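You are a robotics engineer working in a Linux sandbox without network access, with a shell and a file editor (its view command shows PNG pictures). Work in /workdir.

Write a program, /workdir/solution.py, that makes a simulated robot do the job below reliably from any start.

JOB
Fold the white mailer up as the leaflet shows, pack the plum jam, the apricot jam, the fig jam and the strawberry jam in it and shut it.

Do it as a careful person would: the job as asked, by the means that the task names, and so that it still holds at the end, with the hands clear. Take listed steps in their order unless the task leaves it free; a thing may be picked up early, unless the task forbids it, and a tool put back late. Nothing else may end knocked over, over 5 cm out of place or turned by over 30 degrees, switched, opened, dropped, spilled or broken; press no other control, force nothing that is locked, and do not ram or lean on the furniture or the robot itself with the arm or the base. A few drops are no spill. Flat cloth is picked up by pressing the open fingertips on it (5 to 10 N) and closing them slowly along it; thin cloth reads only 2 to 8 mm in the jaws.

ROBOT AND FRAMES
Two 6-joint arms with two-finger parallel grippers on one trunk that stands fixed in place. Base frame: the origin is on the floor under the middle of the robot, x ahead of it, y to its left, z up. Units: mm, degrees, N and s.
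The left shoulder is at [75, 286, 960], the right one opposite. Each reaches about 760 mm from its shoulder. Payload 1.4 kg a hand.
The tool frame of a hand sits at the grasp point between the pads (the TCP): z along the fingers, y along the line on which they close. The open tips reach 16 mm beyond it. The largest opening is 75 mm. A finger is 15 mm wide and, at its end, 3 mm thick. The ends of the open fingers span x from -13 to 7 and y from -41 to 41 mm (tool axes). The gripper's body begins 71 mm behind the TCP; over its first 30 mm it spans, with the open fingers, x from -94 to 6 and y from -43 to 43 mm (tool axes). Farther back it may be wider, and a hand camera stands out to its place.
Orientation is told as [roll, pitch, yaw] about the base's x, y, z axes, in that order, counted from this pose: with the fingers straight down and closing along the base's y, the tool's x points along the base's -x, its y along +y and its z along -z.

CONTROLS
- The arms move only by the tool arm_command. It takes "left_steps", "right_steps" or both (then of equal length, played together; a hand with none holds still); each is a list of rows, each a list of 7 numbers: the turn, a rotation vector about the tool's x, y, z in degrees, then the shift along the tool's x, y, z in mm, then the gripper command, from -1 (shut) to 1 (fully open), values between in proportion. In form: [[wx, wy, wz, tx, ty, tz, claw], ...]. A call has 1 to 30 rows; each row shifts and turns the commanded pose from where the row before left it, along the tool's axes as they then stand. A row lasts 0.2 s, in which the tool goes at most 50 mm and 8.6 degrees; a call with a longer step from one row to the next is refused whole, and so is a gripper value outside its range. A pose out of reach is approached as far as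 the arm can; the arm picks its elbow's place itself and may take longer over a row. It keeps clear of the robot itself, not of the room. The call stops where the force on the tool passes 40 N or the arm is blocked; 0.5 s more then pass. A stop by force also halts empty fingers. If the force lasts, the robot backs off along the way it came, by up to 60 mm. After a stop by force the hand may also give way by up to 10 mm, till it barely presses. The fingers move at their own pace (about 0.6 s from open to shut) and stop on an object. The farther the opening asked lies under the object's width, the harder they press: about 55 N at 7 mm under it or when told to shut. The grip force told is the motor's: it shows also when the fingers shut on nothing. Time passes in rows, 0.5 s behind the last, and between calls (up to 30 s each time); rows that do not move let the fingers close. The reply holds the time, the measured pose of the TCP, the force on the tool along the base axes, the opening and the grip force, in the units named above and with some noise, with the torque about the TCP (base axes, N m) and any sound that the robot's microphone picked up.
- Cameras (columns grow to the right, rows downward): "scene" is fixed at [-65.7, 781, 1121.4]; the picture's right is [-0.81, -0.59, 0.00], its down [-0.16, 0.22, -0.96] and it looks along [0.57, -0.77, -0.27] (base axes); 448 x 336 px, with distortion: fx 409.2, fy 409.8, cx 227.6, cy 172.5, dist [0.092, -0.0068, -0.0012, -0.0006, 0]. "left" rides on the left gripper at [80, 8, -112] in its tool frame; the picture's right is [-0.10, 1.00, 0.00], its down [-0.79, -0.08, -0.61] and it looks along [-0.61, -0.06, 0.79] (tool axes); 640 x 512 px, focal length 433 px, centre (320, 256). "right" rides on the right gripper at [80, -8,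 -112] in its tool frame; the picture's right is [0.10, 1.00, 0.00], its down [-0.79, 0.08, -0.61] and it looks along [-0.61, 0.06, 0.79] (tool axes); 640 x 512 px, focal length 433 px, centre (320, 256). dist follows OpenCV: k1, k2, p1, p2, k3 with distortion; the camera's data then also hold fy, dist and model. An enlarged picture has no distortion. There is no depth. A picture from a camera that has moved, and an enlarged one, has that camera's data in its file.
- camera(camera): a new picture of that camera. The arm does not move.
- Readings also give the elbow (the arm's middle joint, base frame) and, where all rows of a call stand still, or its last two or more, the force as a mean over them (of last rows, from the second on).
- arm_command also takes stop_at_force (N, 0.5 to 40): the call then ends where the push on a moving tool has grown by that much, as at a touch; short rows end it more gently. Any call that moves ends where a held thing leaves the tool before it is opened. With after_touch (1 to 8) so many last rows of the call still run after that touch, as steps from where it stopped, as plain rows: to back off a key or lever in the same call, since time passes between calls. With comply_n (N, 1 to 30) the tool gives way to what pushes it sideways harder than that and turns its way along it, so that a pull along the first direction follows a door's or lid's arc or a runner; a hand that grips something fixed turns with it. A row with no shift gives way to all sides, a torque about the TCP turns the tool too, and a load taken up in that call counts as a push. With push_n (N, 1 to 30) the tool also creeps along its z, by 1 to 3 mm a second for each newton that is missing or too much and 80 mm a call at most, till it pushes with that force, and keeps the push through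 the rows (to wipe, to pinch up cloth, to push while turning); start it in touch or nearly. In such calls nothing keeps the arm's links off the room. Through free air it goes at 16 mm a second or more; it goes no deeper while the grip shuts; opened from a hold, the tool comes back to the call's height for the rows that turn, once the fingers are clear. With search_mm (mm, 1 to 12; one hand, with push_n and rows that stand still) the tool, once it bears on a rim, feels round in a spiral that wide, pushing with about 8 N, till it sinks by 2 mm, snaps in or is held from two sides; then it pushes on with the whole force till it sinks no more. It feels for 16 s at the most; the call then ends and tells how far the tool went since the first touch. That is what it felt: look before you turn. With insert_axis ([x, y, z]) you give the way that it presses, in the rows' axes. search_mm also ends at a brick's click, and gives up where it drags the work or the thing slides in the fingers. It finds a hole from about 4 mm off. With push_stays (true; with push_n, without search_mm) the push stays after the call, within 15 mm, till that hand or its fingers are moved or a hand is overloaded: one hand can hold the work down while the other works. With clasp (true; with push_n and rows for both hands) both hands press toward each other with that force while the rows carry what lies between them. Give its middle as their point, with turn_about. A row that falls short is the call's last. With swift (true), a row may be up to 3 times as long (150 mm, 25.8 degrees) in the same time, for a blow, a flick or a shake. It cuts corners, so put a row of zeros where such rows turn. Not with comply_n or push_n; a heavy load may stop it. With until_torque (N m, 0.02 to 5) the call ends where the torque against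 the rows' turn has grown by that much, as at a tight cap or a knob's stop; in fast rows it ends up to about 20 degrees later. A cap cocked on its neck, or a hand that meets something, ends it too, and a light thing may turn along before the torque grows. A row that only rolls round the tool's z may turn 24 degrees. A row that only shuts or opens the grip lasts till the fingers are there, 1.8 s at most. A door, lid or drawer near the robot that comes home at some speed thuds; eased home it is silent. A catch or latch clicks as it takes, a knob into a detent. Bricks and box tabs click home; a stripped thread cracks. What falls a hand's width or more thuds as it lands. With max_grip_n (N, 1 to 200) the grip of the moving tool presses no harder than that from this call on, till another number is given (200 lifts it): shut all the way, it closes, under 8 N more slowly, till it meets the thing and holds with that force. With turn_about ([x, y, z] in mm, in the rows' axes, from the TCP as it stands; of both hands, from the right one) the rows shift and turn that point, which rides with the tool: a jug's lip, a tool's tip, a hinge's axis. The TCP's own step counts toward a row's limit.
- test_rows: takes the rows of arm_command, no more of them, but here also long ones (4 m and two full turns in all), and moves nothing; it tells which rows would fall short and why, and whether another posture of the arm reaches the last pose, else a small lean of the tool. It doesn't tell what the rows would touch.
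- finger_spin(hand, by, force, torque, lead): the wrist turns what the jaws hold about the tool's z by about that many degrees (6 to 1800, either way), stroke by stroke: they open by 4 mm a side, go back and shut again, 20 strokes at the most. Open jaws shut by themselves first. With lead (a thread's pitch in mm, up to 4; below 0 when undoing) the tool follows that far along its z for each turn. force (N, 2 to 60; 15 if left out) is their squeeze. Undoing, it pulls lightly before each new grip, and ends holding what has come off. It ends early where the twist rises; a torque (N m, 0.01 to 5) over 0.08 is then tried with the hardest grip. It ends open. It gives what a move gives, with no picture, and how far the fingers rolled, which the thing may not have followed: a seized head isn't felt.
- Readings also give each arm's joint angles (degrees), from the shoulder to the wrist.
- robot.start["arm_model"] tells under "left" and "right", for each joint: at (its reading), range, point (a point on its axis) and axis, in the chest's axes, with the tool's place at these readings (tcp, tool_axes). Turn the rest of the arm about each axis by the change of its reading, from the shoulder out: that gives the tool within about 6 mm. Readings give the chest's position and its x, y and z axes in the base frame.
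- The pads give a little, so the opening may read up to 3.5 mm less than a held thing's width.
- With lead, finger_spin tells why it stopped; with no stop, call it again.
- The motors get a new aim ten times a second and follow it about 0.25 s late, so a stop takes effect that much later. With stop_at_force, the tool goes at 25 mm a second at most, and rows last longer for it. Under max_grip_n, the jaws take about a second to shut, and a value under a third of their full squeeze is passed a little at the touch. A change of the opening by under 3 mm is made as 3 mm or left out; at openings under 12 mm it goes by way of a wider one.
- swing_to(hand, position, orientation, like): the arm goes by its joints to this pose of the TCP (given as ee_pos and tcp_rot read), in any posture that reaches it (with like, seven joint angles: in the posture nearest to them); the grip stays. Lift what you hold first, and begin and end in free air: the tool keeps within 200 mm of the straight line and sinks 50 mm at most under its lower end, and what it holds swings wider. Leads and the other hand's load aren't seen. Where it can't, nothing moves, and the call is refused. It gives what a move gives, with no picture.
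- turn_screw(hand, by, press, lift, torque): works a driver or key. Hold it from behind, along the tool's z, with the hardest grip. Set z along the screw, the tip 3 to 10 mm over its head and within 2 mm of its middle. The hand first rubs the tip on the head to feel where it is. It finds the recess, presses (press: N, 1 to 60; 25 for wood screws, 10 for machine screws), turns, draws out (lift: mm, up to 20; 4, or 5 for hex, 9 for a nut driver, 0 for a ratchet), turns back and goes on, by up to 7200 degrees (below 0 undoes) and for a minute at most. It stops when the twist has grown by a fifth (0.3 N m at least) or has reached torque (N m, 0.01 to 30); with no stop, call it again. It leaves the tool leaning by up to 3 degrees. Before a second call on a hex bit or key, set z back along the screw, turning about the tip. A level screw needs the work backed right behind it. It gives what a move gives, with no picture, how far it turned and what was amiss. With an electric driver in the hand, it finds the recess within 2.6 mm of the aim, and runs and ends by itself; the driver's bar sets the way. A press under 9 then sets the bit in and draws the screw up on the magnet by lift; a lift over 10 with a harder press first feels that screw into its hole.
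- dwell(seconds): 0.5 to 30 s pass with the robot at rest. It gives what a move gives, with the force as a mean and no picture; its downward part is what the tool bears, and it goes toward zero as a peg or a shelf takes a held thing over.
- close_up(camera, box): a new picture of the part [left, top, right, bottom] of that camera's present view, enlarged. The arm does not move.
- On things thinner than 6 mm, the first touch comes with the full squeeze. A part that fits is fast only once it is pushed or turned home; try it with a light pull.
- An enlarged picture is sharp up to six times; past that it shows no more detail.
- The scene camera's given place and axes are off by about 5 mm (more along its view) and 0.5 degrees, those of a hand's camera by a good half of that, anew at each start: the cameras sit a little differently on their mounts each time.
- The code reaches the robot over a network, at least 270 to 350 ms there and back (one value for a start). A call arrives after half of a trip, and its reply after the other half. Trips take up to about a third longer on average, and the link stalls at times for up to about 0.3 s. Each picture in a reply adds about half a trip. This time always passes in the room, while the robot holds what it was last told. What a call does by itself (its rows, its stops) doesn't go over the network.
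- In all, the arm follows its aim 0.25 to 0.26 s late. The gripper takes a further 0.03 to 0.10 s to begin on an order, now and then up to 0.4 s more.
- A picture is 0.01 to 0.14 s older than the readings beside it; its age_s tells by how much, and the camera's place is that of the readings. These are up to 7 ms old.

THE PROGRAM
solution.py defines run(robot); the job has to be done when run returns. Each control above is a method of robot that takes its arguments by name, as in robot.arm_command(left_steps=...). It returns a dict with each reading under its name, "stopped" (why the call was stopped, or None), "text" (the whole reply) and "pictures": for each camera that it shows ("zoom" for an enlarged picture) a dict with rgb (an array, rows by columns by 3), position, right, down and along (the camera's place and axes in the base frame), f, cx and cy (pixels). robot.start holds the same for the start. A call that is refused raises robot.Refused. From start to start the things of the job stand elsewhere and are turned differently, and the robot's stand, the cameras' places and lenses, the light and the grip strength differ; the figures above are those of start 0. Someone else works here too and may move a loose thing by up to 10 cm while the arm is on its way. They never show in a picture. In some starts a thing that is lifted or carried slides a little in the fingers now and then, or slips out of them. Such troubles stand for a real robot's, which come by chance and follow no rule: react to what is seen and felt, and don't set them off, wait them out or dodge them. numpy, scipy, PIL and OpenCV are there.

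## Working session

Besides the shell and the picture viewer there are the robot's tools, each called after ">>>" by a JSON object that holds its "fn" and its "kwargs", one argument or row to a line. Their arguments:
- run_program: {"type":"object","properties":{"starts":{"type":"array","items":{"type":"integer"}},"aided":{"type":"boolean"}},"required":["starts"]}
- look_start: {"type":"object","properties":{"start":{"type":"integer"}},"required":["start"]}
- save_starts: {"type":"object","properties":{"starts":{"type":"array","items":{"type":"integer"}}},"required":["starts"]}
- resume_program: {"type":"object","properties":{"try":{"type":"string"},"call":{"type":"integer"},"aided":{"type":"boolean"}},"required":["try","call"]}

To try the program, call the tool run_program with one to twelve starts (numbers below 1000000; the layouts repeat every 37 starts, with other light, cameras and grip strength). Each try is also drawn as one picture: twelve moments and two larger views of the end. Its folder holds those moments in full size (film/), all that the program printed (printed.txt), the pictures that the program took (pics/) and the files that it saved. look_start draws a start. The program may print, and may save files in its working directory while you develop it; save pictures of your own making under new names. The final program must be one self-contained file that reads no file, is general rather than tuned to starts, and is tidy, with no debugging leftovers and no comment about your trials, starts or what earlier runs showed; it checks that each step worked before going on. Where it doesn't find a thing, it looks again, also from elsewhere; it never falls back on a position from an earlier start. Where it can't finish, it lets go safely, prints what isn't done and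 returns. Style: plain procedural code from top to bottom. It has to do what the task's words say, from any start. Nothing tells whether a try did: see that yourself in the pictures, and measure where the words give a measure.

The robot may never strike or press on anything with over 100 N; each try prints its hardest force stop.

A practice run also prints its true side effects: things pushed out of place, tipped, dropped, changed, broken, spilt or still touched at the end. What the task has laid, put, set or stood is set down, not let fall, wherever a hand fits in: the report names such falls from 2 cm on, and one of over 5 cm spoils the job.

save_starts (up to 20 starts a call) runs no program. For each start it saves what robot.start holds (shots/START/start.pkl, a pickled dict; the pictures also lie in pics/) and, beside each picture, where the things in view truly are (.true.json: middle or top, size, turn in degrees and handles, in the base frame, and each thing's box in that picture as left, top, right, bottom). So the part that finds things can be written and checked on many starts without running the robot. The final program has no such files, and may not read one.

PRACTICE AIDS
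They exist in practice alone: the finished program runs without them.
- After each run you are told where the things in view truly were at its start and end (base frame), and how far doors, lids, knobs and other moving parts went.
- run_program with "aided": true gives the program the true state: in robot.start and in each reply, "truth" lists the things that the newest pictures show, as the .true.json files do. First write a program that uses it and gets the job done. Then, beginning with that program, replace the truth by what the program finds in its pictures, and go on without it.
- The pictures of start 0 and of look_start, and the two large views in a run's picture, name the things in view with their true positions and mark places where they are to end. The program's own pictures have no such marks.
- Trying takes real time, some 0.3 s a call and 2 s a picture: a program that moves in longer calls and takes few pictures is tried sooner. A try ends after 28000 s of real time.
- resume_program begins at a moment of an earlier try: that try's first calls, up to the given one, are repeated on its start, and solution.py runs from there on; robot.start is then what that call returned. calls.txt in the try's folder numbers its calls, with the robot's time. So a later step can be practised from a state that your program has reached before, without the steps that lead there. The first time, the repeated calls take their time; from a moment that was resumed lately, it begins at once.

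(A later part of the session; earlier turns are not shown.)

>>> {"fn": "run_program", "kwargs": {
  "starts": [56,95,63,38,42,49,90,81,46,69,40,55],
  "aided": true
}}

```text
start 56: the program crashed; ended at 12 s after 7 calls; force stops 0; side effects: none; picture: runs/080_start56/film.png
truly, at the start (base frame, mm): white mailer middle [395.0, 258.0, 771.0], turned -19.0 degrees; plum jam middle [496.0, -205.0, 799.0], turned 95.0 degrees; white mailer inside top [397.0, 262.0, 773.0], turned -19.0 degrees; apricot jam middle [506.0, -126.0, 799.0], turned 71.0 degrees; fig jam middle [426.0, -115.0, 799.0], turned 95.0 degrees; strawberry jam middle [416.0, -195.0, 799.0], turned 71.0 degrees; white mailer left front ear middle [262.0, 212.0, 771.0], turned to -0.0 degrees (shut 90.0, open 0.0); white mailer front wall middle [366.0, 175.0, 771.0], turned to 0.0 degrees (shut 90.0, open 0.0); white mailer left outer wall middle [282.0, 298.0, 771.0], turned to -0.0 degrees (shut 90.0, open 0.0); white mailer left wall top middle [249.0, 310.0, 771.0], turned to -0.0 degrees (shut 90.0, open 0.0); white mailer right front ear middle [470.0, 139.0, 771.0], turned to -0.0 degrees (shut 90.0, open 0.0); white mailer left inner wall middle [217.0, 321.0, 771.0], turned to -0.0 degrees (shut 90.0, open 0.0); white mailer right outer wall middle [509.0, 218.0, 771.0], turned to -0.0 degrees (shut 90.0, open 0.0); white mailer left back ear middle [320.0, 378.0, 771.0], turned to 0.0 degrees (shut 90.0, open 0.0); white mailer back wall middle [425.0, 342.0, 771.0], turned to -0.0 degrees (shut 90.0, open 0.0); white mailer right wall top middle [541.0, 207.0, 771.0], turned to 0.0 degrees (shut 90.0, open 0.0)
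truly, at the end (base frame, mm): white mailer middle [395.0, 258.0, 771.0], turned -19.0 degrees; plum jam middle [496.0, -205.0, 799.0], turned 95.0 degrees; white mailer inside top [397.0, 262.0, 773.0], turned -19.0 degrees; apricot jam middle [506.0, -126.0, 799.0], turned 71.0 degrees; fig jam middle [426.0, -115.0, 799.0], turned 95.0 degrees; strawberry jam middle [416.0, -195.0, 799.0], turned 71.0 degrees; white mailer front wall middle [366.0, 175.0, 771.0], turned to 0.0 degrees (shut 90.0, open 0.0); white mailer left front ear middle [262.0, 212.0, 771.0], turned to -0.0 degrees (shut 90.0, open 0.0); white mailer right front ear middle [470.0, 139.0, 771.0], turned to -0.0 degrees (shut 90.0, open 0.0); white mailer left outer wall middle [282.0, 298.0, 771.0], turned to -0.0 degrees (shut 90.0, open 0.0); white mailer left wall top middle [249.0, 310.0, 771.0], turned to -0.0 degrees (shut 90.0, open 0.0); white mailer right outer wall middle [509.0, 218.0, 771.0], turned to -0.0 degrees (shut 90.0, open 0.0); white mailer left inner wall middle [217.0, 321.0, 771.0], turned to -0.0 degrees (shut 90.0, open 0.0); white mailer back wall middle [425.0, 342.0, 771.0], turned to -0.0 degrees (shut 90.0, open 0.0); white mailer left back ear middle [320.0, 378.0, 771.0], turned to 0.0 degrees (shut 90.0, open 0.0); white mailer right wall top middle [541.0, 207.0, 771.0], turned to 0.0 degrees (shut 90.0, open 0.0)
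truly, parts that move: white mailer left front ear turns from 90 (shut) to 0 (open) degrees: -0 at the start, -0 to -0 on the way, -0 at the end; white mailer front wall turns from 90 (shut) to 0 (open) degrees: 0 at the start, 0 to 0 on the way, 0 at the end; white mailer left outer wall turns from 90 (shut) to 0 (open) degrees: -0 at the start, -0 to -0 on the way, -0 at the end; white mailer left wall top turns from 90 (shut) to 0 (open) degrees: -0 at the start, -0 to -0 on the way, -0 at the end; white mailer right front ear turns from 90 (shut) to 0 (open) degrees: -0 at the start, -0 to -0 on the way, -0 at the end; white mailer left inner wall turns from 90 (shut) to 0 (open) degrees: -0 at the start, -0 to -0 on the way, -0 at the end; white mailer right outer wall turns from 90 (shut) to 0 (open) degrees: -0 at the start, -0 to -0 on the way, -0 at the end; white mailer left back ear turns from 90 (shut) to 0 (open) degrees: 0 at the start, 0 to 0 on the way, 0 at the end
Traceback (most recent call last):
  File "solution.py", line 2020, in run
    try: _run(Spy(robot))
         ~~~~^^^^^^^^^^^^
  File "solution.py", line 1925, in run
    steps[0][0]()
    ~~~~~~~~~~~^^
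  File "solution.py", line 1911, in look_round
    locate(LIKELY)
    ~~~~~~^^^^^^^^
  File "solution.py", line 972, in locate
    if fit_view(views[0], 170, 20) > 0.5 and all(fit_view(view, 40, 8) > 0.5 for view in views[1:]):
       ~~~~~~~~^^^^^^^^^^^^^^^^^^^
  File "solution.py", line 1988, in g
    if after: after(r,*a,**k)
              ~~~~~^^^^^^^^^^
  File "solution.py", line 2003, in <lambda>
    _wrap('fit_view',None,lambda r,*a,**k: D.shares.append(round(float(r),2)))
                                           ^^^^^^^^
AttributeError: 'types.SimpleNamespace' object has no attribute 'shares'

start 95: the program crashed; ended at 12 s after 7 calls; force stops 0; side effects: none; picture: runs/080_start95/film.png
truly, at the start (base frame, mm): white mailer middle [525.0, 167.0, 771.0], turned 51.0 degrees; plum jam middle [485.0, -204.0, 799.0], turned 89.0 degrees; white mailer inside top [522.0, 169.0, 773.0], turned 51.0 degrees; apricot jam middle [503.0, -126.0, 799.0], turned 65.0 degrees; fig jam middle [425.0, -108.0, 799.0], turned 89.0 degrees; strawberry jam middle [407.0, -186.0, 799.0], turned 65.0 degrees; white mailer left back ear middle [387.0, 137.0, 771.0], turned to 0.0 degrees (shut 90.0, open 0.0); white mailer left lid wing middle [324.0, 202.0, 771.0], turned to 0.0 degrees (shut 90.0, open 0.0); white mailer left inner wall middle [404.0, 21.0, 771.0], turned to 0.0 degrees (shut 90.0, open 0.0); white mailer left wall top middle [426.0, 47.0, 771.0], turned to 0.0 degrees (shut 90.0, open 0.0); white mailer left outer wall middle [448.0, 74.0, 771.0], turned to -0.0 degrees (shut 90.0, open 0.0); white mailer lid middle [389.0, 279.0, 771.0], turned to -0.0 degrees (shut 90.0, open 0.0); white mailer back wall middle [456.0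, 223.0, 771.0], turned to -0.0 degrees (shut 90.0, open 0.0); white mailer left front ear middle [522.0, 26.0, 771.0], turned to -0.0 degrees (shut 90.0, open 0.0); white mailer tuck flap middle [324.0, 332.0, 771.0], turned to 0.0 degrees (shut 90.0, open 0.0); jam tray middle [455.0, -156.0, 776.0], turned 77.0 degrees
truly, at the end (base frame, mm): white mailer middle [525.0, 167.0, 771.0], turned 51.0 degrees; plum jam middle [485.0, -204.0, 799.0], turned 89.0 degrees; white mailer inside top [522.0, 169.0, 773.0], turned 51.0 degrees; apricot jam middle [503.0, -126.0, 799.0], turned 65.0 degrees; fig jam middle [425.0, -108.0, 799.0], turned 89.0 degrees; strawberry jam middle [407.0, -186.0, 799.0], turned 65.0 degrees; white mailer left lid wing middle [324.0, 202.0, 771.0], turned to 0.0 degrees (shut 90.0, open 0.0); white mailer left back ear middle [387.0, 137.0, 771.0], turned to 0.0 degrees (shut 90.0, open 0.0); white mailer lid middle [389.0, 279.0, 771.0], turned to -0.0 degrees (shut 90.0, open 0.0); white mailer left wall top middle [426.0, 47.0, 771.0], turned to 0.0 degrees (shut 90.0, open 0.0); white mailer left outer wall middle [448.0, 74.0, 771.0], turned to -0.0 degrees (shut 90.0, open 0.0); white mailer back wall middle [456.0, 223.0, 771.0], turned to -0.0 degrees (shut 90.0, open 0.0); white mailer left inner wall middle [404.0, 21.0, 771.0], turned to 0.0 degrees (shut 90.0, open 0.0); white mailer tuck flap middle [324.0, 332.0, 771.0], turned to 0.0 degrees (shut 90.0, open 0.0); white mailer left front ear middle [522.0, 26.0, 771.0], turned to -0.0 degrees (shut 90.0, open 0.0); white mailer right lid wing middle [452.0, 356.0, 771.0], turned to 0.0 degrees (shut 90.0, open 0.0)
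truly, parts that move: white mailer left back ear turns from 90 (shut) to 0 (open) degrees: 0 at the start, 0 to 0 on the way, 0 at the end; white mailer left lid wing turns from 90 (shut) to 0 (open) degrees: 0 at the start, 0 to 0 on the way, 0 at the end; white mailer left inner wall turns from 90 (shut) to 0 (open) degrees: 0 at the start, 0 to 0 on the way, 0 at the end; white mailer left wall top turns from 90 (shut) to 0 (open) degrees: 0 at the start, 0 to 0 on the way, 0 at the end; white mailer left outer wall turns from 90 (shut) to 0 (open) degrees: -0 at the start, -0 to -0 on the way, -0 at the end; white mailer lid turns from 90 (shut) to 0 (open) degrees: -0 at the start, -0 to -0 on the way, -0 at the end; white mailer back wall turns from 90 (shut) to 0 (open) degrees: -0 at the start, -0 to -0 on the way, -0 at the end; white mailer left front ear turns from 90 (shut) to 0 (open) degrees: -0 at the start, -0 to -0 on the way, -0 at the end
Traceback (most recent call last):
  File "solution.py", line 2020, in run
    try: _run(Spy(robot))
         ~~~~^^^^^^^^^^^^
  File "solution.py", line 1925, in run
    steps[0][0]()
    ~~~~~~~~~~~^^
  File "solution.py", line 1911, in look_round
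    locate(LIKELY)
    ~~~~~~^^^^^^^^
  File "solution.py", line 972, in locate
    if fit_view(views[0], 170, 20) > 0.5 and all(fit_view(view, 40, 8) > 0.5 for view in views[1:]):
       ~~~~~~~~^^^^^^^^^^^^^^^^^^^
  File "solution.py", line 1988, in g
    if after: after(r,*a,**k)
              ~~~~~^^^^^^^^^^
  File "solution.py", line 2003, in <lambda>
    _wrap('fit_view',None,lambda r,*a,**k: D.shares.append(round(float(r),2)))
                                           ^^^^^^^^
AttributeError: 'types.SimpleNamespace' object has no attribute 'shares'

start 63: the program crashed; ended at 14 s after 7 calls; force stops 0; side effects: none; picture: runs/080_start63/film.png
truly, at the start (base frame, mm): white mailer middle [390.0, 75.0, 771.0], turned -14.0 degrees; plum jam middle [416.0, -317.0, 799.0], turned -14.0 degrees; white mailer inside top [391.0, 79.0, 773.0], turned -14.0 degrees; apricot jam middle [488.0, -352.0, 799.0], turned -38.0 degrees; fig jam middle [523.0, -280.0, 799.0], turned -14.0 degrees; strawberry jam middle [451.0, -245.0, 799.0], turned -38.0 degrees; white mailer left front ear middle [262.0, 17.0, 771.0], turned to -0.0 degrees (shut 90.0, open 0.0); white mailer left outer wall middle [274.0, 104.0, 771.0], turned to -0.0 degrees (shut 90.0, open 0.0); white mailer left wall top middle [240.0, 113.0, 771.0], turned to -0.0 degrees (shut 90.0, open 0.0); white mailer left inner wall middle [207.0, 121.0, 771.0], turned to -0.0 degrees (shut 90.0, open 0.0); white mailer front wall middle [369.0, -11.0, 771.0], turned to 0.0 degrees (shut 90.0, open 0.0); white mailer left back ear middle [305.0, 187.0, 771.0], turned to 0.0 degrees (shut 90.0, open 0.0); white mailer back wall middle [412.0, 162.0, 771.0], turned to -0.0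 degrees (shut 90.0, open 0.0); white mailer right front ear middle [476.0, -37.0, 771.0], turned to -0.0 degrees (shut 90.0, open 0.0); jam tray middle [469.0, -298.0, 776.0], turned -26.0 degrees; white mailer right outer wall middle [507.0, 46.0, 771.0], turned to -0.0 degrees (shut 90.0, open 0.0)
truly, at the end (base frame, mm): white mailer middle [390.0, 75.0, 771.0], turned -14.0 degrees; plum jam middle [416.0, -317.0, 799.0], turned -14.0 degrees; white mailer inside top [391.0, 79.0, 773.0], turned -14.0 degrees; apricot jam middle [488.0, -352.0, 799.0], turned -38.0 degrees; fig jam middle [523.0, -280.0, 799.0], turned -14.0 degrees; strawberry jam middle [451.0, -245.0, 799.0], turned -38.0 degrees; white mailer left back ear middle [305.0, 187.0, 771.0], turned to 0.0 degrees (shut 90.0, open 0.0); white mailer left outer wall middle [274.0, 104.0, 771.0], turned to -0.0 degrees (shut 90.0, open 0.0); white mailer back wall middle [412.0, 162.0, 771.0], turned to -0.0 degrees (shut 90.0, open 0.0); white mailer left wall top middle [240.0, 113.0, 771.0], turned to -0.0 degrees (shut 90.0, open 0.0); white mailer left lid wing middle [336.0, 271.0, 771.0], turned to 0.0 degrees (shut 90.0, open 0.0); white mailer left inner wall middle [207.0, 121.0, 771.0], turned to -0.0 degrees (shut 90.0, open 0.0); white mailer lid middle [433.0, 246.0, 771.0], turned to 0.0 degrees (shut 90.0, open 0.0); white mailer left front ear middle [262.0, 17.0, 771.0], turned to -0.0 degrees (shut 90.0, open 0.0); white mailer front wall middle [369.0, -11.0, 771.0], turned to 0.0 degrees (shut 90.0, open 0.0); white mailer right back ear middle [519.0, 134.0, 771.0], turned to -0.0 degrees (shut 90.0, open 0.0)
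truly, parts that move: white mailer left front ear turns from 90 (shut) to 0 (open) degrees: -0 at the start, -0 to -0 on the way, -0 at the end; white mailer left outer wall turns from 90 (shut) to 0 (open) degrees: -0 at the start, -0 to -0 on the way, -0 at the end; white mailer left wall top turns from 90 (shut) to 0 (open) degrees: -0 at the start, -0 to -0 on the way, -0 at the end; white mailer left inner wall turns from 90 (shut) to 0 (open) degrees: -0 at the start, -0 to -0 on the way, -0 at the end; white mailer front wall turns from 90 (shut) to 0 (open) degrees: 0 at the start, 0 to 0 on the way, 0 at the end; white mailer left back ear turns from 90 (shut) to 0 (open) degrees: 0 at the start, 0 to 0 on the way, 0 at the end; white mailer back wall turns from 90 (shut) to 0 (open) degrees: -0 at the start, -0 to -0 on the way, -0 at the end; white mailer right front ear turns from 90 (shut) to 0 (open) degrees: -0 at the start, -0 to -0 on the way, -0 at the end
Traceback (most recent call last):
  File "solution.py", line 2020, in run
    try: _run(Spy(robot))
         ~~~~^^^^^^^^^^^^
  File "solution.py", line 1925, in run
    steps[0][0]()
    ~~~~~~~~~~~^^
  File "solution.py", line 1911, in look_round
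    locate(LIKELY)
    ~~~~~~^^^^^^^^
  File "solution.py", line 972, in locate
    if fit_view(views[0], 170, 20) > 0.5 and all(fit_view(view, 40, 8) > 0.5 for view in views[1:]):
       ~~~~~~~~^^^^^^^^^^^^^^^^^^^
  File "solution.py", line 1988, in g
    if after: after(r,*a,**k)
              ~~~~~^^^^^^^^^^
  File "solution.py", line 2003, in <lambda>
    _wrap('fit_view',None,lambda r,*a,**k: D.shares.append(round(float(r),2)))
                                           ^^^^^^^^
AttributeError: 'types.SimpleNamespace' object has no attribute 'shares'

start 38: the program crashed; ended at 13 s after 7 calls; force stops 0; side effects: none; picture: runs/080_start38/film.png
truly, at the start (base frame, mm): white mailer middle [315.0, 119.0, 771.0], turned -90.0 degrees; plum jam middle [465.0, -314.0, 799.0], turned -174.0 degrees; white mailer inside top [319.0, 119.0, 773.0], turned -90.0 degrees; apricot jam middle [386.0, -305.0, 799.0], turned 162.0 degrees; fig jam middle [377.0, -385.0, 799.0], turned -174.0 degrees; strawberry jam middle [457.0, -393.0, 799.0], turned 162.0 degrees; white mailer right outer wall middle [315.0, -1.0, 771.0], turned to -0.0 degrees (shut 90.0, open 0.0); white mailer right front ear middle [227.0, 9.0, 771.0], turned to -0.0 degrees (shut 90.0, open 0.0); white mailer right wall top middle [315.0, -35.0, 771.0], turned to -0.0 degrees (shut 90.0, open 0.0); white mailer right inner wall middle [315.0, -70.0, 771.0], turned to 0.0 degrees (shut 90.0, open 0.0); white mailer right back ear middle [402.0, 9.0, 771.0], turned to -0.0 degrees (shut 90.0, open 0.0); white mailer front wall middle [226.0, 119.0, 771.0], turned to 0.0 degrees (shut 90.0, open 0.0); white mailer back wall middle [404.0, 119.0, 771.0], turned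 to -0.0 degrees (shut 90.0, open 0.0); white mailer right lid wing middle [492.0, 19.0, 771.0], turned to 0.0 degrees (shut 90.0, open 0.0); white mailer left front ear middle [227.0, 230.0, 771.0], turned to -0.0 degrees (shut 90.0, open 0.0); white mailer left outer wall middle [315.0, 239.0, 771.0], turned to -0.0 degrees (shut 90.0, open 0.0)
truly, at the end (base frame, mm): white mailer middle [315.0, 119.0, 771.0], turned -90.0 degrees; plum jam middle [465.0, -314.0, 799.0], turned -174.0 degrees; white mailer inside top [319.0, 119.0, 773.0], turned -90.0 degrees; apricot jam middle [386.0, -305.0, 799.0], turned 162.0 degrees; fig jam middle [377.0, -385.0, 799.0], turned -174.0 degrees; strawberry jam middle [457.0, -393.0, 799.0], turned 162.0 degrees; white mailer back wall middle [404.0, 119.0, 771.0], turned to -0.0 degrees (shut 90.0, open 0.0); white mailer left outer wall middle [315.0, 239.0, 771.0], turned to -0.0 degrees (shut 90.0, open 0.0); white mailer front wall middle [226.0, 119.0, 771.0], turned to 0.0 degrees (shut 90.0, open 0.0); white mailer left back ear middle [403.0, 230.0, 771.0], turned to 0.0 degrees (shut 90.0, open 0.0); white mailer left wall top middle [315.0, 274.0, 771.0], turned to -0.0 degrees (shut 90.0, open 0.0); white mailer left front ear middle [227.0, 230.0, 771.0], turned to -0.0 degrees (shut 90.0, open 0.0); white mailer right outer wall middle [315.0, -1.0, 771.0], turned to -0.0 degrees (shut 90.0, open 0.0); white mailer left inner wall middle [315.0, 309.0, 771.0], turned to 0.0 degrees (shut 90.0, open 0.0); white mailer right back ear middle [402.0, 9.0, 771.0], turned to -0.0 degrees (shut 90.0, open 0.0); white mailer lid middle [491.0, 119.0, 771.0], turned to 0.0 degrees (shut 90.0, open 0.0)
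truly, parts that move: white mailer right outer wall turns from 90 (shut) to 0 (open) degrees: -0 at the start, -0 to -0 on the way, -0 at the end; white mailer right front ear turns from 90 (shut) to 0 (open) degrees: -0 at the start, -0 to -0 on the way, -0 at the end; white mailer right wall top turns from 90 (shut) to 0 (open) degrees: -0 at the start, -0 to -0 on the way, -0 at the end; white mailer right inner wall turns from 90 (shut) to 0 (open) degrees: 0 at the start, 0 to 0 on the way, 0 at the end; white mailer right back ear turns from 90 (shut) to 0 (open) degrees: -0 at the start, -0 to -0 on the way, -0 at the end; white mailer front wall turns from 90 (shut) to 0 (open) degrees: 0 at the start, 0 to 0 on the way, 0 at the end; white mailer back wall turns from 90 (shut) to 0 (open) degrees: -0 at the start, -0 to -0 on the way, -0 at the end; white mailer right lid wing turns from 90 (shut) to 0 (open) degrees: 0 at the start, 0 to 0 on the way, 0 at the end
Traceback (most recent call last):
  File "solution.py", line 2020, in run
    try: _run(Spy(robot))
         ~~~~^^^^^^^^^^^^
  File "solution.py", line 1925, in run
    steps[0][0]()
    ~~~~~~~~~~~^^
  File "solution.py", line 1911, in look_round
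    locate(LIKELY)
    ~~~~~~^^^^^^^^
  File "solution.py", line 972, in locate
    if fit_view(views[0], 170, 20) > 0.5 and all(fit_view(view, 40, 8) > 0.5 for view in views[1:]):
       ~~~~~~~~^^^^^^^^^^^^^^^^^^^
  File "solution.py", line 1988, in g
    if after: after(r,*a,**k)
              ~~~~~^^^^^^^^^^
  File "solution.py", line 2003, in <lambda>
    _wrap('fit_view',None,lambda r,*a,**k: D.shares.append(round(float(r),2)))
                                           ^^^^^^^^
AttributeError: 'types.SimpleNamespace' object has no attribute 'shares'

start 42: the program crashed; ended at 11 s after 7 calls; force stops 0; side effects: none; picture: runs/080_start42/film.png
truly, at the start (base frame, mm): white mailer middle [453.0, 264.0, 771.0], turned -88.0 degrees; plum jam middle [400.0, -58.0, 799.0], turned -105.0 degrees; white mailer inside top [457.0, 264.0, 773.0], turned -88.0 degrees; apricot jam middle [364.0, -130.0, 799.0], turned -129.0 degrees; fig jam middle [436.0, -166.0, 799.0], turned -105.0 degrees; strawberry jam middle [472.0, -94.0, 799.0], turned -129.0 degrees; white mailer right front ear middle [370.0, 150.0, 771.0], turned to -0.0 degrees (shut 90.0, open 0.0); white mailer front wall middle [364.0, 260.0, 771.0], turned to 0.0 degrees (shut 90.0, open 0.0); white mailer right outer wall middle [458.0, 144.0, 771.0], turned to -0.0 degrees (shut 90.0, open 0.0); white mailer right wall top middle [459.0, 109.0, 771.0], turned to 0.0 degrees (shut 90.0, open 0.0); white mailer right inner wall middle [461.0, 75.0, 771.0], turned to 0.0 degrees (shut 90.0, open 0.0); white mailer left front ear middle [361.0, 370.0, 771.0], turned to -0.0 degrees (shut 90.0, open 0.0); white mailer right back ear middle [545.0, 157.0, 771.0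], turned to -0.0 degrees (shut 90.0, open 0.0); white mailer left outer wall middle [448.0, 384.0, 771.0], turned to -0.0 degrees (shut 90.0, open 0.0); white mailer back wall middle [542.0, 267.0, 771.0], turned to -0.0 degrees (shut 90.0, open 0.0); white mailer left wall top middle [447.0, 418.0, 771.0], turned to 0.0 degrees (shut 90.0, open 0.0)
truly, at the end (base frame, mm): white mailer middle [453.0, 264.0, 771.0], turned -88.0 degrees; plum jam middle [400.0, -58.0, 799.0], turned -105.0 degrees; white mailer inside top [457.0, 264.0, 773.0], turned -88.0 degrees; apricot jam middle [364.0, -130.0, 799.0], turned -129.0 degrees; fig jam middle [436.0, -166.0, 799.0], turned -105.0 degrees; strawberry jam middle [472.0, -94.0, 799.0], turned -129.0 degrees; white mailer right front ear middle [370.0, 150.0, 771.0], turned to -0.0 degrees (shut 90.0, open 0.0); white mailer front wall middle [364.0, 260.0, 771.0], turned to 0.0 degrees (shut 90.0, open 0.0); white mailer right outer wall middle [458.0, 144.0, 771.0], turned to -0.0 degrees (shut 90.0, open 0.0); white mailer right wall top middle [459.0, 109.0, 771.0], turned to 0.0 degrees (shut 90.0, open 0.0); white mailer right inner wall middle [461.0, 75.0, 771.0], turned to 0.0 degrees (shut 90.0, open 0.0); white mailer left front ear middle [361.0, 370.0, 771.0], turned to -0.0 degrees (shut 90.0, open 0.0); white mailer right back ear middle [545.0, 157.0, 771.0], turned to -0.0 degrees (shut 90.0, open 0.0); white mailer back wall middle [542.0, 267.0, 771.0], turned to -0.0 degrees (shut 90.0, open 0.0); white mailer left outer wall middle [448.0, 384.0, 771.0], turned to -0.0 degrees (shut 90.0, open 0.0); jam tray middle [418.0, -112.0, 776.0], turned -117.0 degrees
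truly, parts that move: white mailer right front ear turns from 90 (shut) to 0 (open) degrees: -0 at the start, -0 to -0 on the way, -0 at the end; white mailer front wall turns from 90 (shut) to 0 (open) degrees: 0 at the start, 0 to 0 on the way, 0 at the end; white mailer right outer wall turns from 90 (shut) to 0 (open) degrees: -0 at the start, -0 to -0 on the way, -0 at the end; white mailer right wall top turns from 90 (shut) to 0 (open) degrees: 0 at the start, 0 to 0 on the way, 0 at the end; white mailer right inner wall turns from 90 (shut) to 0 (open) degrees: 0 at the start, 0 to 0 on the way, 0 at the end; white mailer left front ear turns from 90 (shut) to 0 (open) degrees: -0 at the start, -0 to -0 on the way, -0 at the end; white mailer right back ear turns from 90 (shut) to 0 (open) degrees: -0 at the start, -0 to -0 on the way, -0 at the end; white mailer left outer wall turns from 90 (shut) to 0 (open) degrees: -0 at the start, -0 to -0 on the way, -0 at the end
Traceback (most recent call last):
  File "solution.py", line 2020, in run
    try: _run(Spy(robot))
         ~~~~^^^^^^^^^^^^
  File "solution.py", line 1925, in run
    steps[0][0]()
    ~~~~~~~~~~~^^
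  File "solution.py", line 1911, in look_round
    locate(LIKELY)
    ~~~~~~^^^^^^^^
  File "solution.py", line 972, in locate
    if fit_view(views[0], 170, 20) > 0.5 and all(fit_view(view, 40, 8) > 0.5 for view in views[1:]):
       ~~~~~~~~^^^^^^^^^^^^^^^^^^^
  File "solution.py", line 1988, in g
    if after: after(r,*a,**k)
              ~~~~~^^^^^^^^^^
  File "solution.py", line 2003, in <lambda>
    _wrap('fit_view',None,lambda r,*a,**k: D.shares.append(round(float(r),2)))
                                           ^^^^^^^^
AttributeError: 'types.SimpleNamespace' object has no attribute 'shares'

start 49: the program crashed; ended at 14 s after 7 calls; force stops 0; side effects: none; picture: runs/080_start49/film.png
truly, at the start (base frame, mm): white mailer middle [330.0, 122.0, 771.0], turned -102.0 degrees; plum jam middle [461.0, -255.0, 799.0], turned -137.0 degrees; white mailer inside top [334.0, 121.0, 773.0], turned -102.0 degrees; apricot jam middle [392.0, -297.0, 799.0], turned -161.0 degrees; fig jam middle [434.0, -365.0, 799.0], turned -137.0 degrees; strawberry jam middle [502.0, -324.0, 799.0], turned -161.0 degrees; white mailer right outer wall middle [304.0, 5.0, 771.0], turned to -0.0 degrees (shut 90.0, open 0.0); white mailer right wall top middle [297.0, -29.0, 771.0], turned to 0.0 degrees (shut 90.0, open 0.0); white mailer right front ear middle [221.0, 33.0, 771.0], turned to -0.0 degrees (shut 90.0, open 0.0); white mailer right inner wall middle [290.0, -63.0, 771.0], turned to 0.0 degrees (shut 90.0, open 0.0); white mailer right back ear middle [392.0, -5.0, 771.0], turned to 0.0 degrees (shut 90.0, open 0.0); white mailer front wall middle [244.0, 141.0, 771.0], turned to 0.0 degrees (shut 90.0, open 0.0); white mailer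 back wall middle [417.0, 103.0, 771.0], turned to -0.0 degrees (shut 90.0, open 0.0); white mailer right lid wing middle [482.0, -14.0, 771.0], turned to 0.0 degrees (shut 90.0, open 0.0); white mailer lid middle [503.0, 84.0, 771.0], turned to 0.0 degrees (shut 90.0, open 0.0); white mailer left front ear middle [268.0, 249.0, 771.0], turned to -0.0 degrees (shut 90.0, open 0.0)
truly, at the end (base frame, mm): white mailer middle [330.0, 122.0, 771.0], turned -102.0 degrees; plum jam middle [461.0, -255.0, 799.0], turned -137.0 degrees; white mailer inside top [334.0, 121.0, 773.0], turned -102.0 degrees; apricot jam middle [392.0, -297.0, 799.0], turned -161.0 degrees; fig jam middle [434.0, -365.0, 799.0], turned -137.0 degrees; strawberry jam middle [502.0, -324.0, 799.0], turned -161.0 degrees; white mailer front wall middle [244.0, 141.0, 771.0], turned to 0.0 degrees (shut 90.0, open 0.0); white mailer left outer wall middle [356.0, 239.0, 771.0], turned to -0.0 degrees (shut 90.0, open 0.0); white mailer back wall middle [417.0, 103.0, 771.0], turned to -0.0 degrees (shut 90.0, open 0.0); white mailer left front ear middle [268.0, 249.0, 771.0], turned to -0.0 degrees (shut 90.0, open 0.0); white mailer left wall top middle [363.0, 273.0, 771.0], turned to 0.0 degrees (shut 90.0, open 0.0); white mailer left back ear middle [440.0, 211.0, 771.0], turned to 0.0 degrees (shut 90.0, open 0.0); white mailer right outer wall middle [304.0, 5.0, 771.0], turned to -0.0 degrees (shut 90.0, open 0.0); white mailer left inner wall middle [371.0, 307.0, 771.0], turned to 0.0 degrees (shut 90.0, open 0.0); white mailer right front ear middle [221.0, 33.0, 771.0], turned to -0.0 degrees (shut 90.0, open 0.0); white mailer right back ear middle [392.0, -5.0, 771.0], turned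 to 0.0 degrees (shut 90.0, open 0.0)
truly, parts that move: white mailer right outer wall turns from 90 (shut) to 0 (open) degrees: -0 at the start, -0 to -0 on the way, -0 at the end; white mailer right wall top turns from 90 (shut) to 0 (open) degrees: 0 at the start, 0 to 0 on the way, 0 at the end; white mailer right front ear turns from 90 (shut) to 0 (open) degrees: -0 at the start, -0 to -0 on the way, -0 at the end; white mailer right inner wall turns from 90 (shut) to 0 (open) degrees: 0 at the start, 0 to 0 on the way, 0 at the end; white mailer right back ear turns from 90 (shut) to 0 (open) degrees: 0 at the start, 0 to 0 on the way, 0 at the end; white mailer front wall turns from 90 (shut) to 0 (open) degrees: 0 at the start, 0 to 0 on the way, 0 at the end; white mailer back wall turns from 90 (shut) to 0 (open) degrees: -0 at the start, -0 to -0 on the way, -0 at the end; white mailer right lid wing turns from 90 (shut) to 0 (open) degrees: 0 at the start, 0 to 0 on the way, 0 at the end
Traceback (most recent call last):
  File "solution.py", line 2020, in run
    try: _run(Spy(robot))
         ~~~~^^^^^^^^^^^^
  File "solution.py", line 1925, in run
    steps[0][0]()
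    ~~~~~~~~~~~^^
  File "solution.py", line 1911, in look_round
    locate(LIKELY)
    ~~~~~~^^^^^^^^
  File "solution.py", line 972, in locate
    if fit_view(views[0], 170, 20) > 0.5 and all(fit_view(view, 40, 8) > 0.5 for view in views[1:]):
       ~~~~~~~~^^^^^^^^^^^^^^^^^^^
  File "solution.py", line 1988, in g
    if after: after(r,*a,**k)
              ~~~~~^^^^^^^^^^
  File "solution.py", line 2003, in <lambda>
    _wrap('fit_view',None,lambda r,*a,**k: D.shares.append(round(float(r),2)))
                                           ^^^^^^^^
AttributeError: 'types.SimpleNamespace' object has no attribute 'shares'

start 90: the program crashed; ended at 14 s after 7 calls; force stops 0; side effects: none; picture: runs/080_start90/film.png
truly, at the start (base frame, mm): white mailer middle [446.0, 113.0, 771.0], turned -78.0 degrees; plum jam middle [574.0, -175.0, 799.0], turned -173.0 degrees; white mailer inside top [450.0, 114.0, 773.0], turned -78.0 degrees; apricot jam middle [494.0, -168.0, 799.0], turned 163.0 degrees; fig jam middle [488.0, -248.0, 799.0], turned -173.0 degrees; strawberry jam middle [568.0, -254.0, 799.0], turned 163.0 degrees; white mailer front wall middle [359.0, 95.0, 771.0], turned to 0.0 degrees (shut 90.0, open 0.0); white mailer right front ear middle [382.0, -13.0, 771.0], turned to -0.0 degrees (shut 90.0, open 0.0); white mailer left front ear middle [338.0, 203.0, 771.0], turned to -0.0 degrees (shut 90.0, open 0.0); white mailer right outer wall middle [470.0, -5.0, 771.0], turned to -0.0 degrees (shut 90.0, open 0.0); white mailer right wall top middle [477.0, -39.0, 771.0], turned to 0.0 degrees (shut 90.0, open 0.0); white mailer left outer wall middle [421.0, 230.0, 771.0], turned to -0.0 degrees (shut 90.0, open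 0.0); white mailer right inner wall middle [484.0, -72.0, 771.0], turned to 0.0 degrees (shut 90.0, open 0.0); jam tray middle [531.0, -211.0, 776.0], turned 175.0 degrees; white mailer left wall top middle [414.0, 265.0, 771.0], turned to 0.0 degrees (shut 90.0, open 0.0); white mailer back wall middle [533.0, 131.0, 771.0], turned to -0.0 degrees (shut 90.0, open 0.0)
truly, at the end (base frame, mm): white mailer middle [446.0, 113.0, 771.0], turned -78.0 degrees; plum jam middle [574.0, -175.0, 799.0], turned -173.0 degrees; white mailer inside top [450.0, 114.0, 773.0], turned -78.0 degrees; apricot jam middle [494.0, -168.0, 799.0], turned 163.0 degrees; fig jam middle [488.0, -248.0, 799.0], turned -173.0 degrees; strawberry jam middle [568.0, -254.0, 799.0], turned 163.0 degrees; white mailer left front ear middle [338.0, 203.0, 771.0], turned to -0.0 degrees (shut 90.0, open 0.0); white mailer front wall middle [359.0, 95.0, 771.0], turned to 0.0 degrees (shut 90.0, open 0.0); white mailer left outer wall middle [421.0, 230.0, 771.0], turned to -0.0 degrees (shut 90.0, open 0.0); white mailer left wall top middle [414.0, 265.0, 771.0], turned to 0.0 degrees (shut 90.0, open 0.0); white mailer left inner wall middle [407.0, 298.0, 771.0], turned to 0.0 degrees (shut 90.0, open 0.0); white mailer right front ear middle [382.0, -13.0, 771.0], turned to -0.0 degrees (shut 90.0, open 0.0); white mailer left back ear middle [509.0, 239.0, 771.0], turned to 0.0 degrees (shut 90.0, open 0.0); white mailer back wall middle [533.0, 131.0, 771.0], turned to -0.0 degrees (shut 90.0, open 0.0); white mailer right outer wall middle [470.0, -5.0, 771.0], turned to -0.0 degrees (shut 90.0, open 0.0); white mailer right wall top middle [477.0, -39.0, 771.0], turned to 0.0 degrees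 (shut 90.0, open 0.0)
truly, parts that move: white mailer front wall turns from 90 (shut) to 0 (open) degrees: 0 at the start, 0 to 0 on the way, 0 at the end; white mailer right front ear turns from 90 (shut) to 0 (open) degrees: -0 at the start, -0 to -0 on the way, -0 at the end; white mailer left front ear turns from 90 (shut) to 0 (open) degrees: -0 at the start, -0 to -0 on the way, -0 at the end; white mailer right outer wall turns from 90 (shut) to 0 (open) degrees: -0 at the start, -0 to -0 on the way, -0 at the end; white mailer right wall top turns from 90 (shut) to 0 (open) degrees: 0 at the start, 0 to 0 on the way, 0 at the end; white mailer left outer wall turns from 90 (shut) to 0 (open) degrees: -0 at the start, -0 to -0 on the way, -0 at the end; white mailer right inner wall turns from 90 (shut) to 0 (open) degrees: 0 at the start, 0 to 0 on the way, 0 at the end; white mailer left wall top turns from 90 (shut) to 0 (open) degrees: 0 at the start, 0 to 0 on the way, 0 at the end
Traceback (most recent call last):
  File "solution.py", line 2020, in run
    try: _run(Spy(robot))
         ~~~~^^^^^^^^^^^^
  File "solution.py", line 1925, in run
    steps[0][0]()
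    ~~~~~~~~~~~^^
  File "solution.py", line 1911, in look_round
    locate(LIKELY)
    ~~~~~~^^^^^^^^
  File "solution.py", line 972, in locate
    if fit_view(views[0], 170, 20) > 0.5 and all(fit_view(view, 40, 8) > 0.5 for view in views[1:]):
       ~~~~~~~~^^^^^^^^^^^^^^^^^^^
  File "solution.py", line 1988, in g
    if after: after(r,*a,**k)
              ~~~~~^^^^^^^^^^
  File "solution.py", line 2003, in <lambda>
    _wrap('fit_view',None,lambda r,*a,**k: D.shares.append(round(float(r),2)))
                                           ^^^^^^^^
AttributeError: 'types.SimpleNamespace' object has no attribute 'shares'

start 81: the program crashed; ended at 12 s after 7 calls; force stops 0; side effects: none; picture: runs/080_start81/film.png
truly, at the start (base frame, mm): white mailer middle [376.0, 319.0, 771.0], turned -111.0 degrees; plum jam middle [455.0, -19.0, 799.0], turned -107.0 degrees; white mailer inside top [380.0, 317.0, 773.0], turned -111.0 degrees; apricot jam middle [416.0, -89.0, 799.0], turned -131.0 degrees; fig jam middle [486.0, -128.0, 799.0], turned -107.0 degrees; strawberry jam middle [525.0, -58.0, 799.0], turned -131.0 degrees; white mailer right inner wall middle [308.0, 142.0, 771.0], turned to 0.0 degrees (shut 90.0, open 0.0); white mailer right wall top middle [320.0, 174.0, 771.0], turned to 0.0 degrees (shut 90.0, open 0.0); white mailer right outer wall middle [333.0, 207.0, 771.0], turned to -0.0 degrees (shut 90.0, open 0.0); white mailer right front ear middle [254.0, 247.0, 771.0], turned to -0.0 degrees (shut 90.0, open 0.0); white mailer right back ear middle [418.0, 184.0, 771.0], turned to 0.0 degrees (shut 90.0, open 0.0); white mailer front wall middle [293.0, 350.0, 771.0], turned to 0.0 degrees (shut 90.0, open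 0.0); white mailer back wall middle [459.0, 286.0, 771.0], turned to -0.0 degrees (shut 90.0, open 0.0); white mailer right lid wing middle [505.0, 161.0, 771.0], turned to 0.0 degrees (shut 90.0, open 0.0); white mailer lid middle [541.0, 255.0, 771.0], turned to 0.0 degrees (shut 90.0, open 0.0); white mailer left front ear middle [334.0, 453.0, 771.0], turned to -0.0 degrees (shut 90.0, open 0.0)
truly, at the end (base frame, mm): white mailer middle [376.0, 319.0, 771.0], turned -111.0 degrees; plum jam middle [455.0, -19.0, 799.0], turned -107.0 degrees; white mailer inside top [380.0, 317.0, 773.0], turned -111.0 degrees; apricot jam middle [416.0, -89.0, 799.0], turned -131.0 degrees; fig jam middle [486.0, -128.0, 799.0], turned -107.0 degrees; strawberry jam middle [525.0, -58.0, 799.0], turned -131.0 degrees; white mailer right wall top middle [320.0, 174.0, 771.0], turned to 0.0 degrees (shut 90.0, open 0.0); white mailer right inner wall middle [308.0, 142.0, 771.0], turned to 0.0 degrees (shut 90.0, open 0.0); white mailer right outer wall middle [333.0, 207.0, 771.0], turned to -0.0 degrees (shut 90.0, open 0.0); white mailer right back ear middle [418.0, 184.0, 771.0], turned to 0.0 degrees (shut 90.0, open 0.0); white mailer right front ear middle [254.0, 247.0, 771.0], turned to -0.0 degrees (shut 90.0, open 0.0); white mailer right lid wing middle [505.0, 161.0, 771.0], turned to 0.0 degrees (shut 90.0, open 0.0); white mailer back wall middle [459.0, 286.0, 771.0], turned to -0.0 degrees (shut 90.0, open 0.0); white mailer front wall middle [293.0, 350.0, 771.0], turned to 0.0 degrees (shut 90.0, open 0.0); white mailer lid middle [541.0, 255.0, 771.0], turned to 0.0 degrees (shut 90.0, open 0.0); jam tray middle [470.0, -74.0, 776.0], turned -119.0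 degrees
truly, parts that move: white mailer right inner wall turns from 90 (shut) to 0 (open) degrees: 0 at the start, 0 to 0 on the way, 0 at the end; white mailer right wall top turns from 90 (shut) to 0 (open) degrees: 0 at the start, 0 to 0 on the way, 0 at the end; white mailer right outer wall turns from 90 (shut) to 0 (open) degrees: -0 at the start, -0 to -0 on the way, -0 at the end; white mailer right front ear turns from 90 (shut) to 0 (open) degrees: -0 at the start, -0 to -0 on the way, -0 at the end; white mailer right back ear turns from 90 (shut) to 0 (open) degrees: 0 at the start, 0 to 0 on the way, 0 at the end; white mailer front wall turns from 90 (shut) to 0 (open) degrees: 0 at the start, 0 to 0 on the way, 0 at the end; white mailer back wall turns from 90 (shut) to 0 (open) degrees: -0 at the start, -0 to -0 on the way, -0 at the end; white mailer right lid wing turns from 90 (shut) to 0 (open) degrees: 0 at the start, 0 to 0 on the way, 0 at the end
Traceback (most recent call last):
  File "solution.py", line 2020, in run
    try: _run(Spy(robot))
         ~~~~^^^^^^^^^^^^
  File "solution.py", line 1925, in run
    steps[0][0]()
    ~~~~~~~~~~~^^
  File "solution.py", line 1911, in look_round
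    locate(LIKELY)
    ~~~~~~^^^^^^^^
  File "solution.py", line 972, in locate
    if fit_view(views[0], 170, 20) > 0.5 and all(fit_view(view, 40, 8) > 0.5 for view in views[1:]):
       ~~~~~~~~^^^^^^^^^^^^^^^^^^^
  File "solution.py", line 1988, in g
    if after: after(r,*a,**k)
              ~~~~~^^^^^^^^^^
  File "solution.py", line 2003, in <lambda>
    _wrap('fit_view',None,lambda r,*a,**k: D.shares.append(round(float(r),2)))
                                           ^^^^^^^^
AttributeError: 'types.SimpleNamespace' object has no attribute 'shares'

start 46: the program crashed; ended at 11 s after 7 calls; force stops 0; side effects: none; picture: runs/080_start46/film.png
truly, at the start (base frame, mm): white mailer middle [473.0, 316.0, 771.0], turned -74.0 degrees; plum jam middle [544.0, -131.0, 799.0], turned 47.0 degrees; white mailer inside top [477.0, 317.0, 773.0], turned -74.0 degrees; apricot jam middle [609.0, -86.0, 799.0], turned 23.0 degrees; fig jam middle [564.0, -20.0, 799.0], turned 47.0 degrees; strawberry jam middle [498.0, -66.0, 799.0], turned 23.0 degrees; white mailer right front ear middle [420.0, 185.0, 771.0], turned to -0.0 degrees (shut 90.0, open 0.0); white mailer front wall middle [388.0, 291.0, 771.0], turned to 0.0 degrees (shut 90.0, open 0.0); white mailer right outer wall middle [507.0, 201.0, 771.0], turned to -0.0 degrees (shut 90.0, open 0.0); white mailer right wall top middle [517.0, 167.0, 771.0], turned to -0.0 degrees (shut 90.0, open 0.0); white mailer left front ear middle [358.0, 397.0, 771.0], turned to -0.0 degrees (shut 90.0, open 0.0); white mailer right inner wall middle [527.0, 134.0, 771.0], turned to 0.0 degrees (shut 90.0, open 0.0); white mailer left outer wall middle [440.0, 431.0, 771.0], turned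 to -0.0 degrees (shut 90.0, open 0.0); white mailer right back ear middle [589.0, 234.0, 771.0], turned to -0.0 degrees (shut 90.0, open 0.0); white mailer back wall middle [559.0, 341.0, 771.0], turned to -0.0 degrees (shut 90.0, open 0.0); white mailer left wall top middle [430.0, 464.0, 771.0], turned to -0.0 degrees (shut 90.0, open 0.0)
truly, at the end (base frame, mm): white mailer middle [473.0, 316.0, 771.0], turned -74.0 degrees; plum jam middle [544.0, -131.0, 799.0], turned 47.0 degrees; white mailer inside top [477.0, 317.0, 773.0], turned -74.0 degrees; apricot jam middle [609.0, -86.0, 799.0], turned 23.0 degrees; fig jam middle [564.0, -20.0, 799.0], turned 47.0 degrees; strawberry jam middle [498.0, -66.0, 799.0], turned 23.0 degrees; white mailer right front ear middle [420.0, 185.0, 771.0], turned to -0.0 degrees (shut 90.0, open 0.0); white mailer front wall middle [388.0, 291.0, 771.0], turned to 0.0 degrees (shut 90.0, open 0.0); white mailer right outer wall middle [507.0, 201.0, 771.0], turned to -0.0 degrees (shut 90.0, open 0.0); white mailer right wall top middle [517.0, 167.0, 771.0], turned to -0.0 degrees (shut 90.0, open 0.0); white mailer right inner wall middle [527.0, 134.0, 771.0], turned to 0.0 degrees (shut 90.0, open 0.0); white mailer left front ear middle [358.0, 397.0, 771.0], turned to -0.0 degrees (shut 90.0, open 0.0); white mailer right back ear middle [589.0, 234.0, 771.0], turned to -0.0 degrees (shut 90.0, open 0.0); white mailer left outer wall middle [440.0, 431.0, 771.0], turned to -0.0 degrees (shut 90.0, open 0.0); white mailer back wall middle [559.0, 341.0, 771.0], turned to -0.0 degrees (shut 90.0, open 0.0); white mailer left wall top middle [430.0, 464.0, 771.0], turned to -0.0 degrees (shut 90.0, open 0.0)
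truly, parts that move: white mailer right front ear turns from 90 (shut) to 0 (open) degrees: -0 at the start, -0 to -0 on the way, -0 at the end; white mailer front wall turns from 90 (shut) to 0 (open) degrees: 0 at the start, 0 to 0 on the way, 0 at the end; white mailer right outer wall turns from 90 (shut) to 0 (open) degrees: -0 at the start, -0 to -0 on the way, -0 at the end; white mailer right wall top turns from 90 (shut) to 0 (open) degrees: -0 at the start, -0 to -0 on the way, -0 at the end; white mailer left front ear turns from 90 (shut) to 0 (open) degrees: -0 at the start, -0 to -0 on the way, -0 at the end; white mailer right inner wall turns from 90 (shut) to 0 (open) degrees: 0 at the start, 0 to 0 on the way, 0 at the end; white mailer left outer wall turns from 90 (shut) to 0 (open) degrees: -0 at the start, -0 to -0 on the way, -0 at the end; white mailer right back ear turns from 90 (shut) to 0 (open) degrees: -0 at the start, -0 to -0 on the way, -0 at the end
Traceback (most recent call last):
  File "solution.py", line 2020, in run
    try: _run(Spy(robot))
         ~~~~^^^^^^^^^^^^
  File "solution.py", line 1925, in run
    steps[0][0]()
    ~~~~~~~~~~~^^
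  File "solution.py", line 1911, in look_round
    locate(LIKELY)
    ~~~~~~^^^^^^^^
  File "solution.py", line 972, in locate
    if fit_view(views[0], 170, 20) > 0.5 and all(fit_view(view, 40, 8) > 0.5 for view in views[1:]):
       ~~~~~~~~^^^^^^^^^^^^^^^^^^^
  File "solution.py", line 1988, in g
    if after: after(r,*a,**k)
              ~~~~~^^^^^^^^^^
  File "solution.py", line 2003, in <lambda>
    _wrap('fit_view',None,lambda r,*a,**k: D.shares.append(round(float(r),2)))
                                           ^^^^^^^^
AttributeError: 'types.SimpleNamespace' object has no attribute 'shares'

start 69: the program crashed; ended at 13 s after 7 calls; force stops 0; side effects: none; picture: runs/080_start69/film.png
truly, at the start (base frame, mm): white mailer middle [462.0, 110.0, 771.0], turned -72.0 degrees; plum jam middle [559.0, -268.0, 799.0], turned 15.0 degrees; white mailer inside top [466.0, 112.0, 773.0], turned -72.0 degrees; apricot jam middle [639.0, -263.0, 799.0], turned -9.0 degrees; fig jam middle [635.0, -183.0, 799.0], turned 15.0 degrees; strawberry jam middle [555.0, -188.0, 799.0], turned -9.0 degrees; white mailer front wall middle [378.0, 82.0, 771.0], turned to 0.0 degrees (shut 90.0, open 0.0); white mailer left front ear middle [344.0, 187.0, 771.0], turned to -0.0 degrees (shut 90.0, open 0.0); white mailer right front ear middle [414.0, -22.0, 771.0], turned to -0.0 degrees (shut 90.0, open 0.0); white mailer left outer wall middle [424.0, 224.0, 771.0], turned to -0.0 degrees (shut 90.0, open 0.0); white mailer left wall top middle [413.0, 257.0, 771.0], turned to 0.0 degrees (shut 90.0, open 0.0); white mailer left inner wall middle [402.0, 290.0, 771.0], turned to 0.0 degrees (shut 90.0, open 0.0); white mailer right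 outer wall middle [500.0, -4.0, 771.0], turned to -0.0 degrees (shut 90.0, open 0.0); white mailer back wall middle [547.0, 139.0, 771.0], turned to -0.0 degrees (shut 90.0, open 0.0); white mailer right wall top middle [512.0, -37.0, 771.0], turned to 0.0 degrees (shut 90.0, open 0.0); white mailer left back ear middle [511.0, 243.0, 771.0], turned to 0.0 degrees (shut 90.0, open 0.0)
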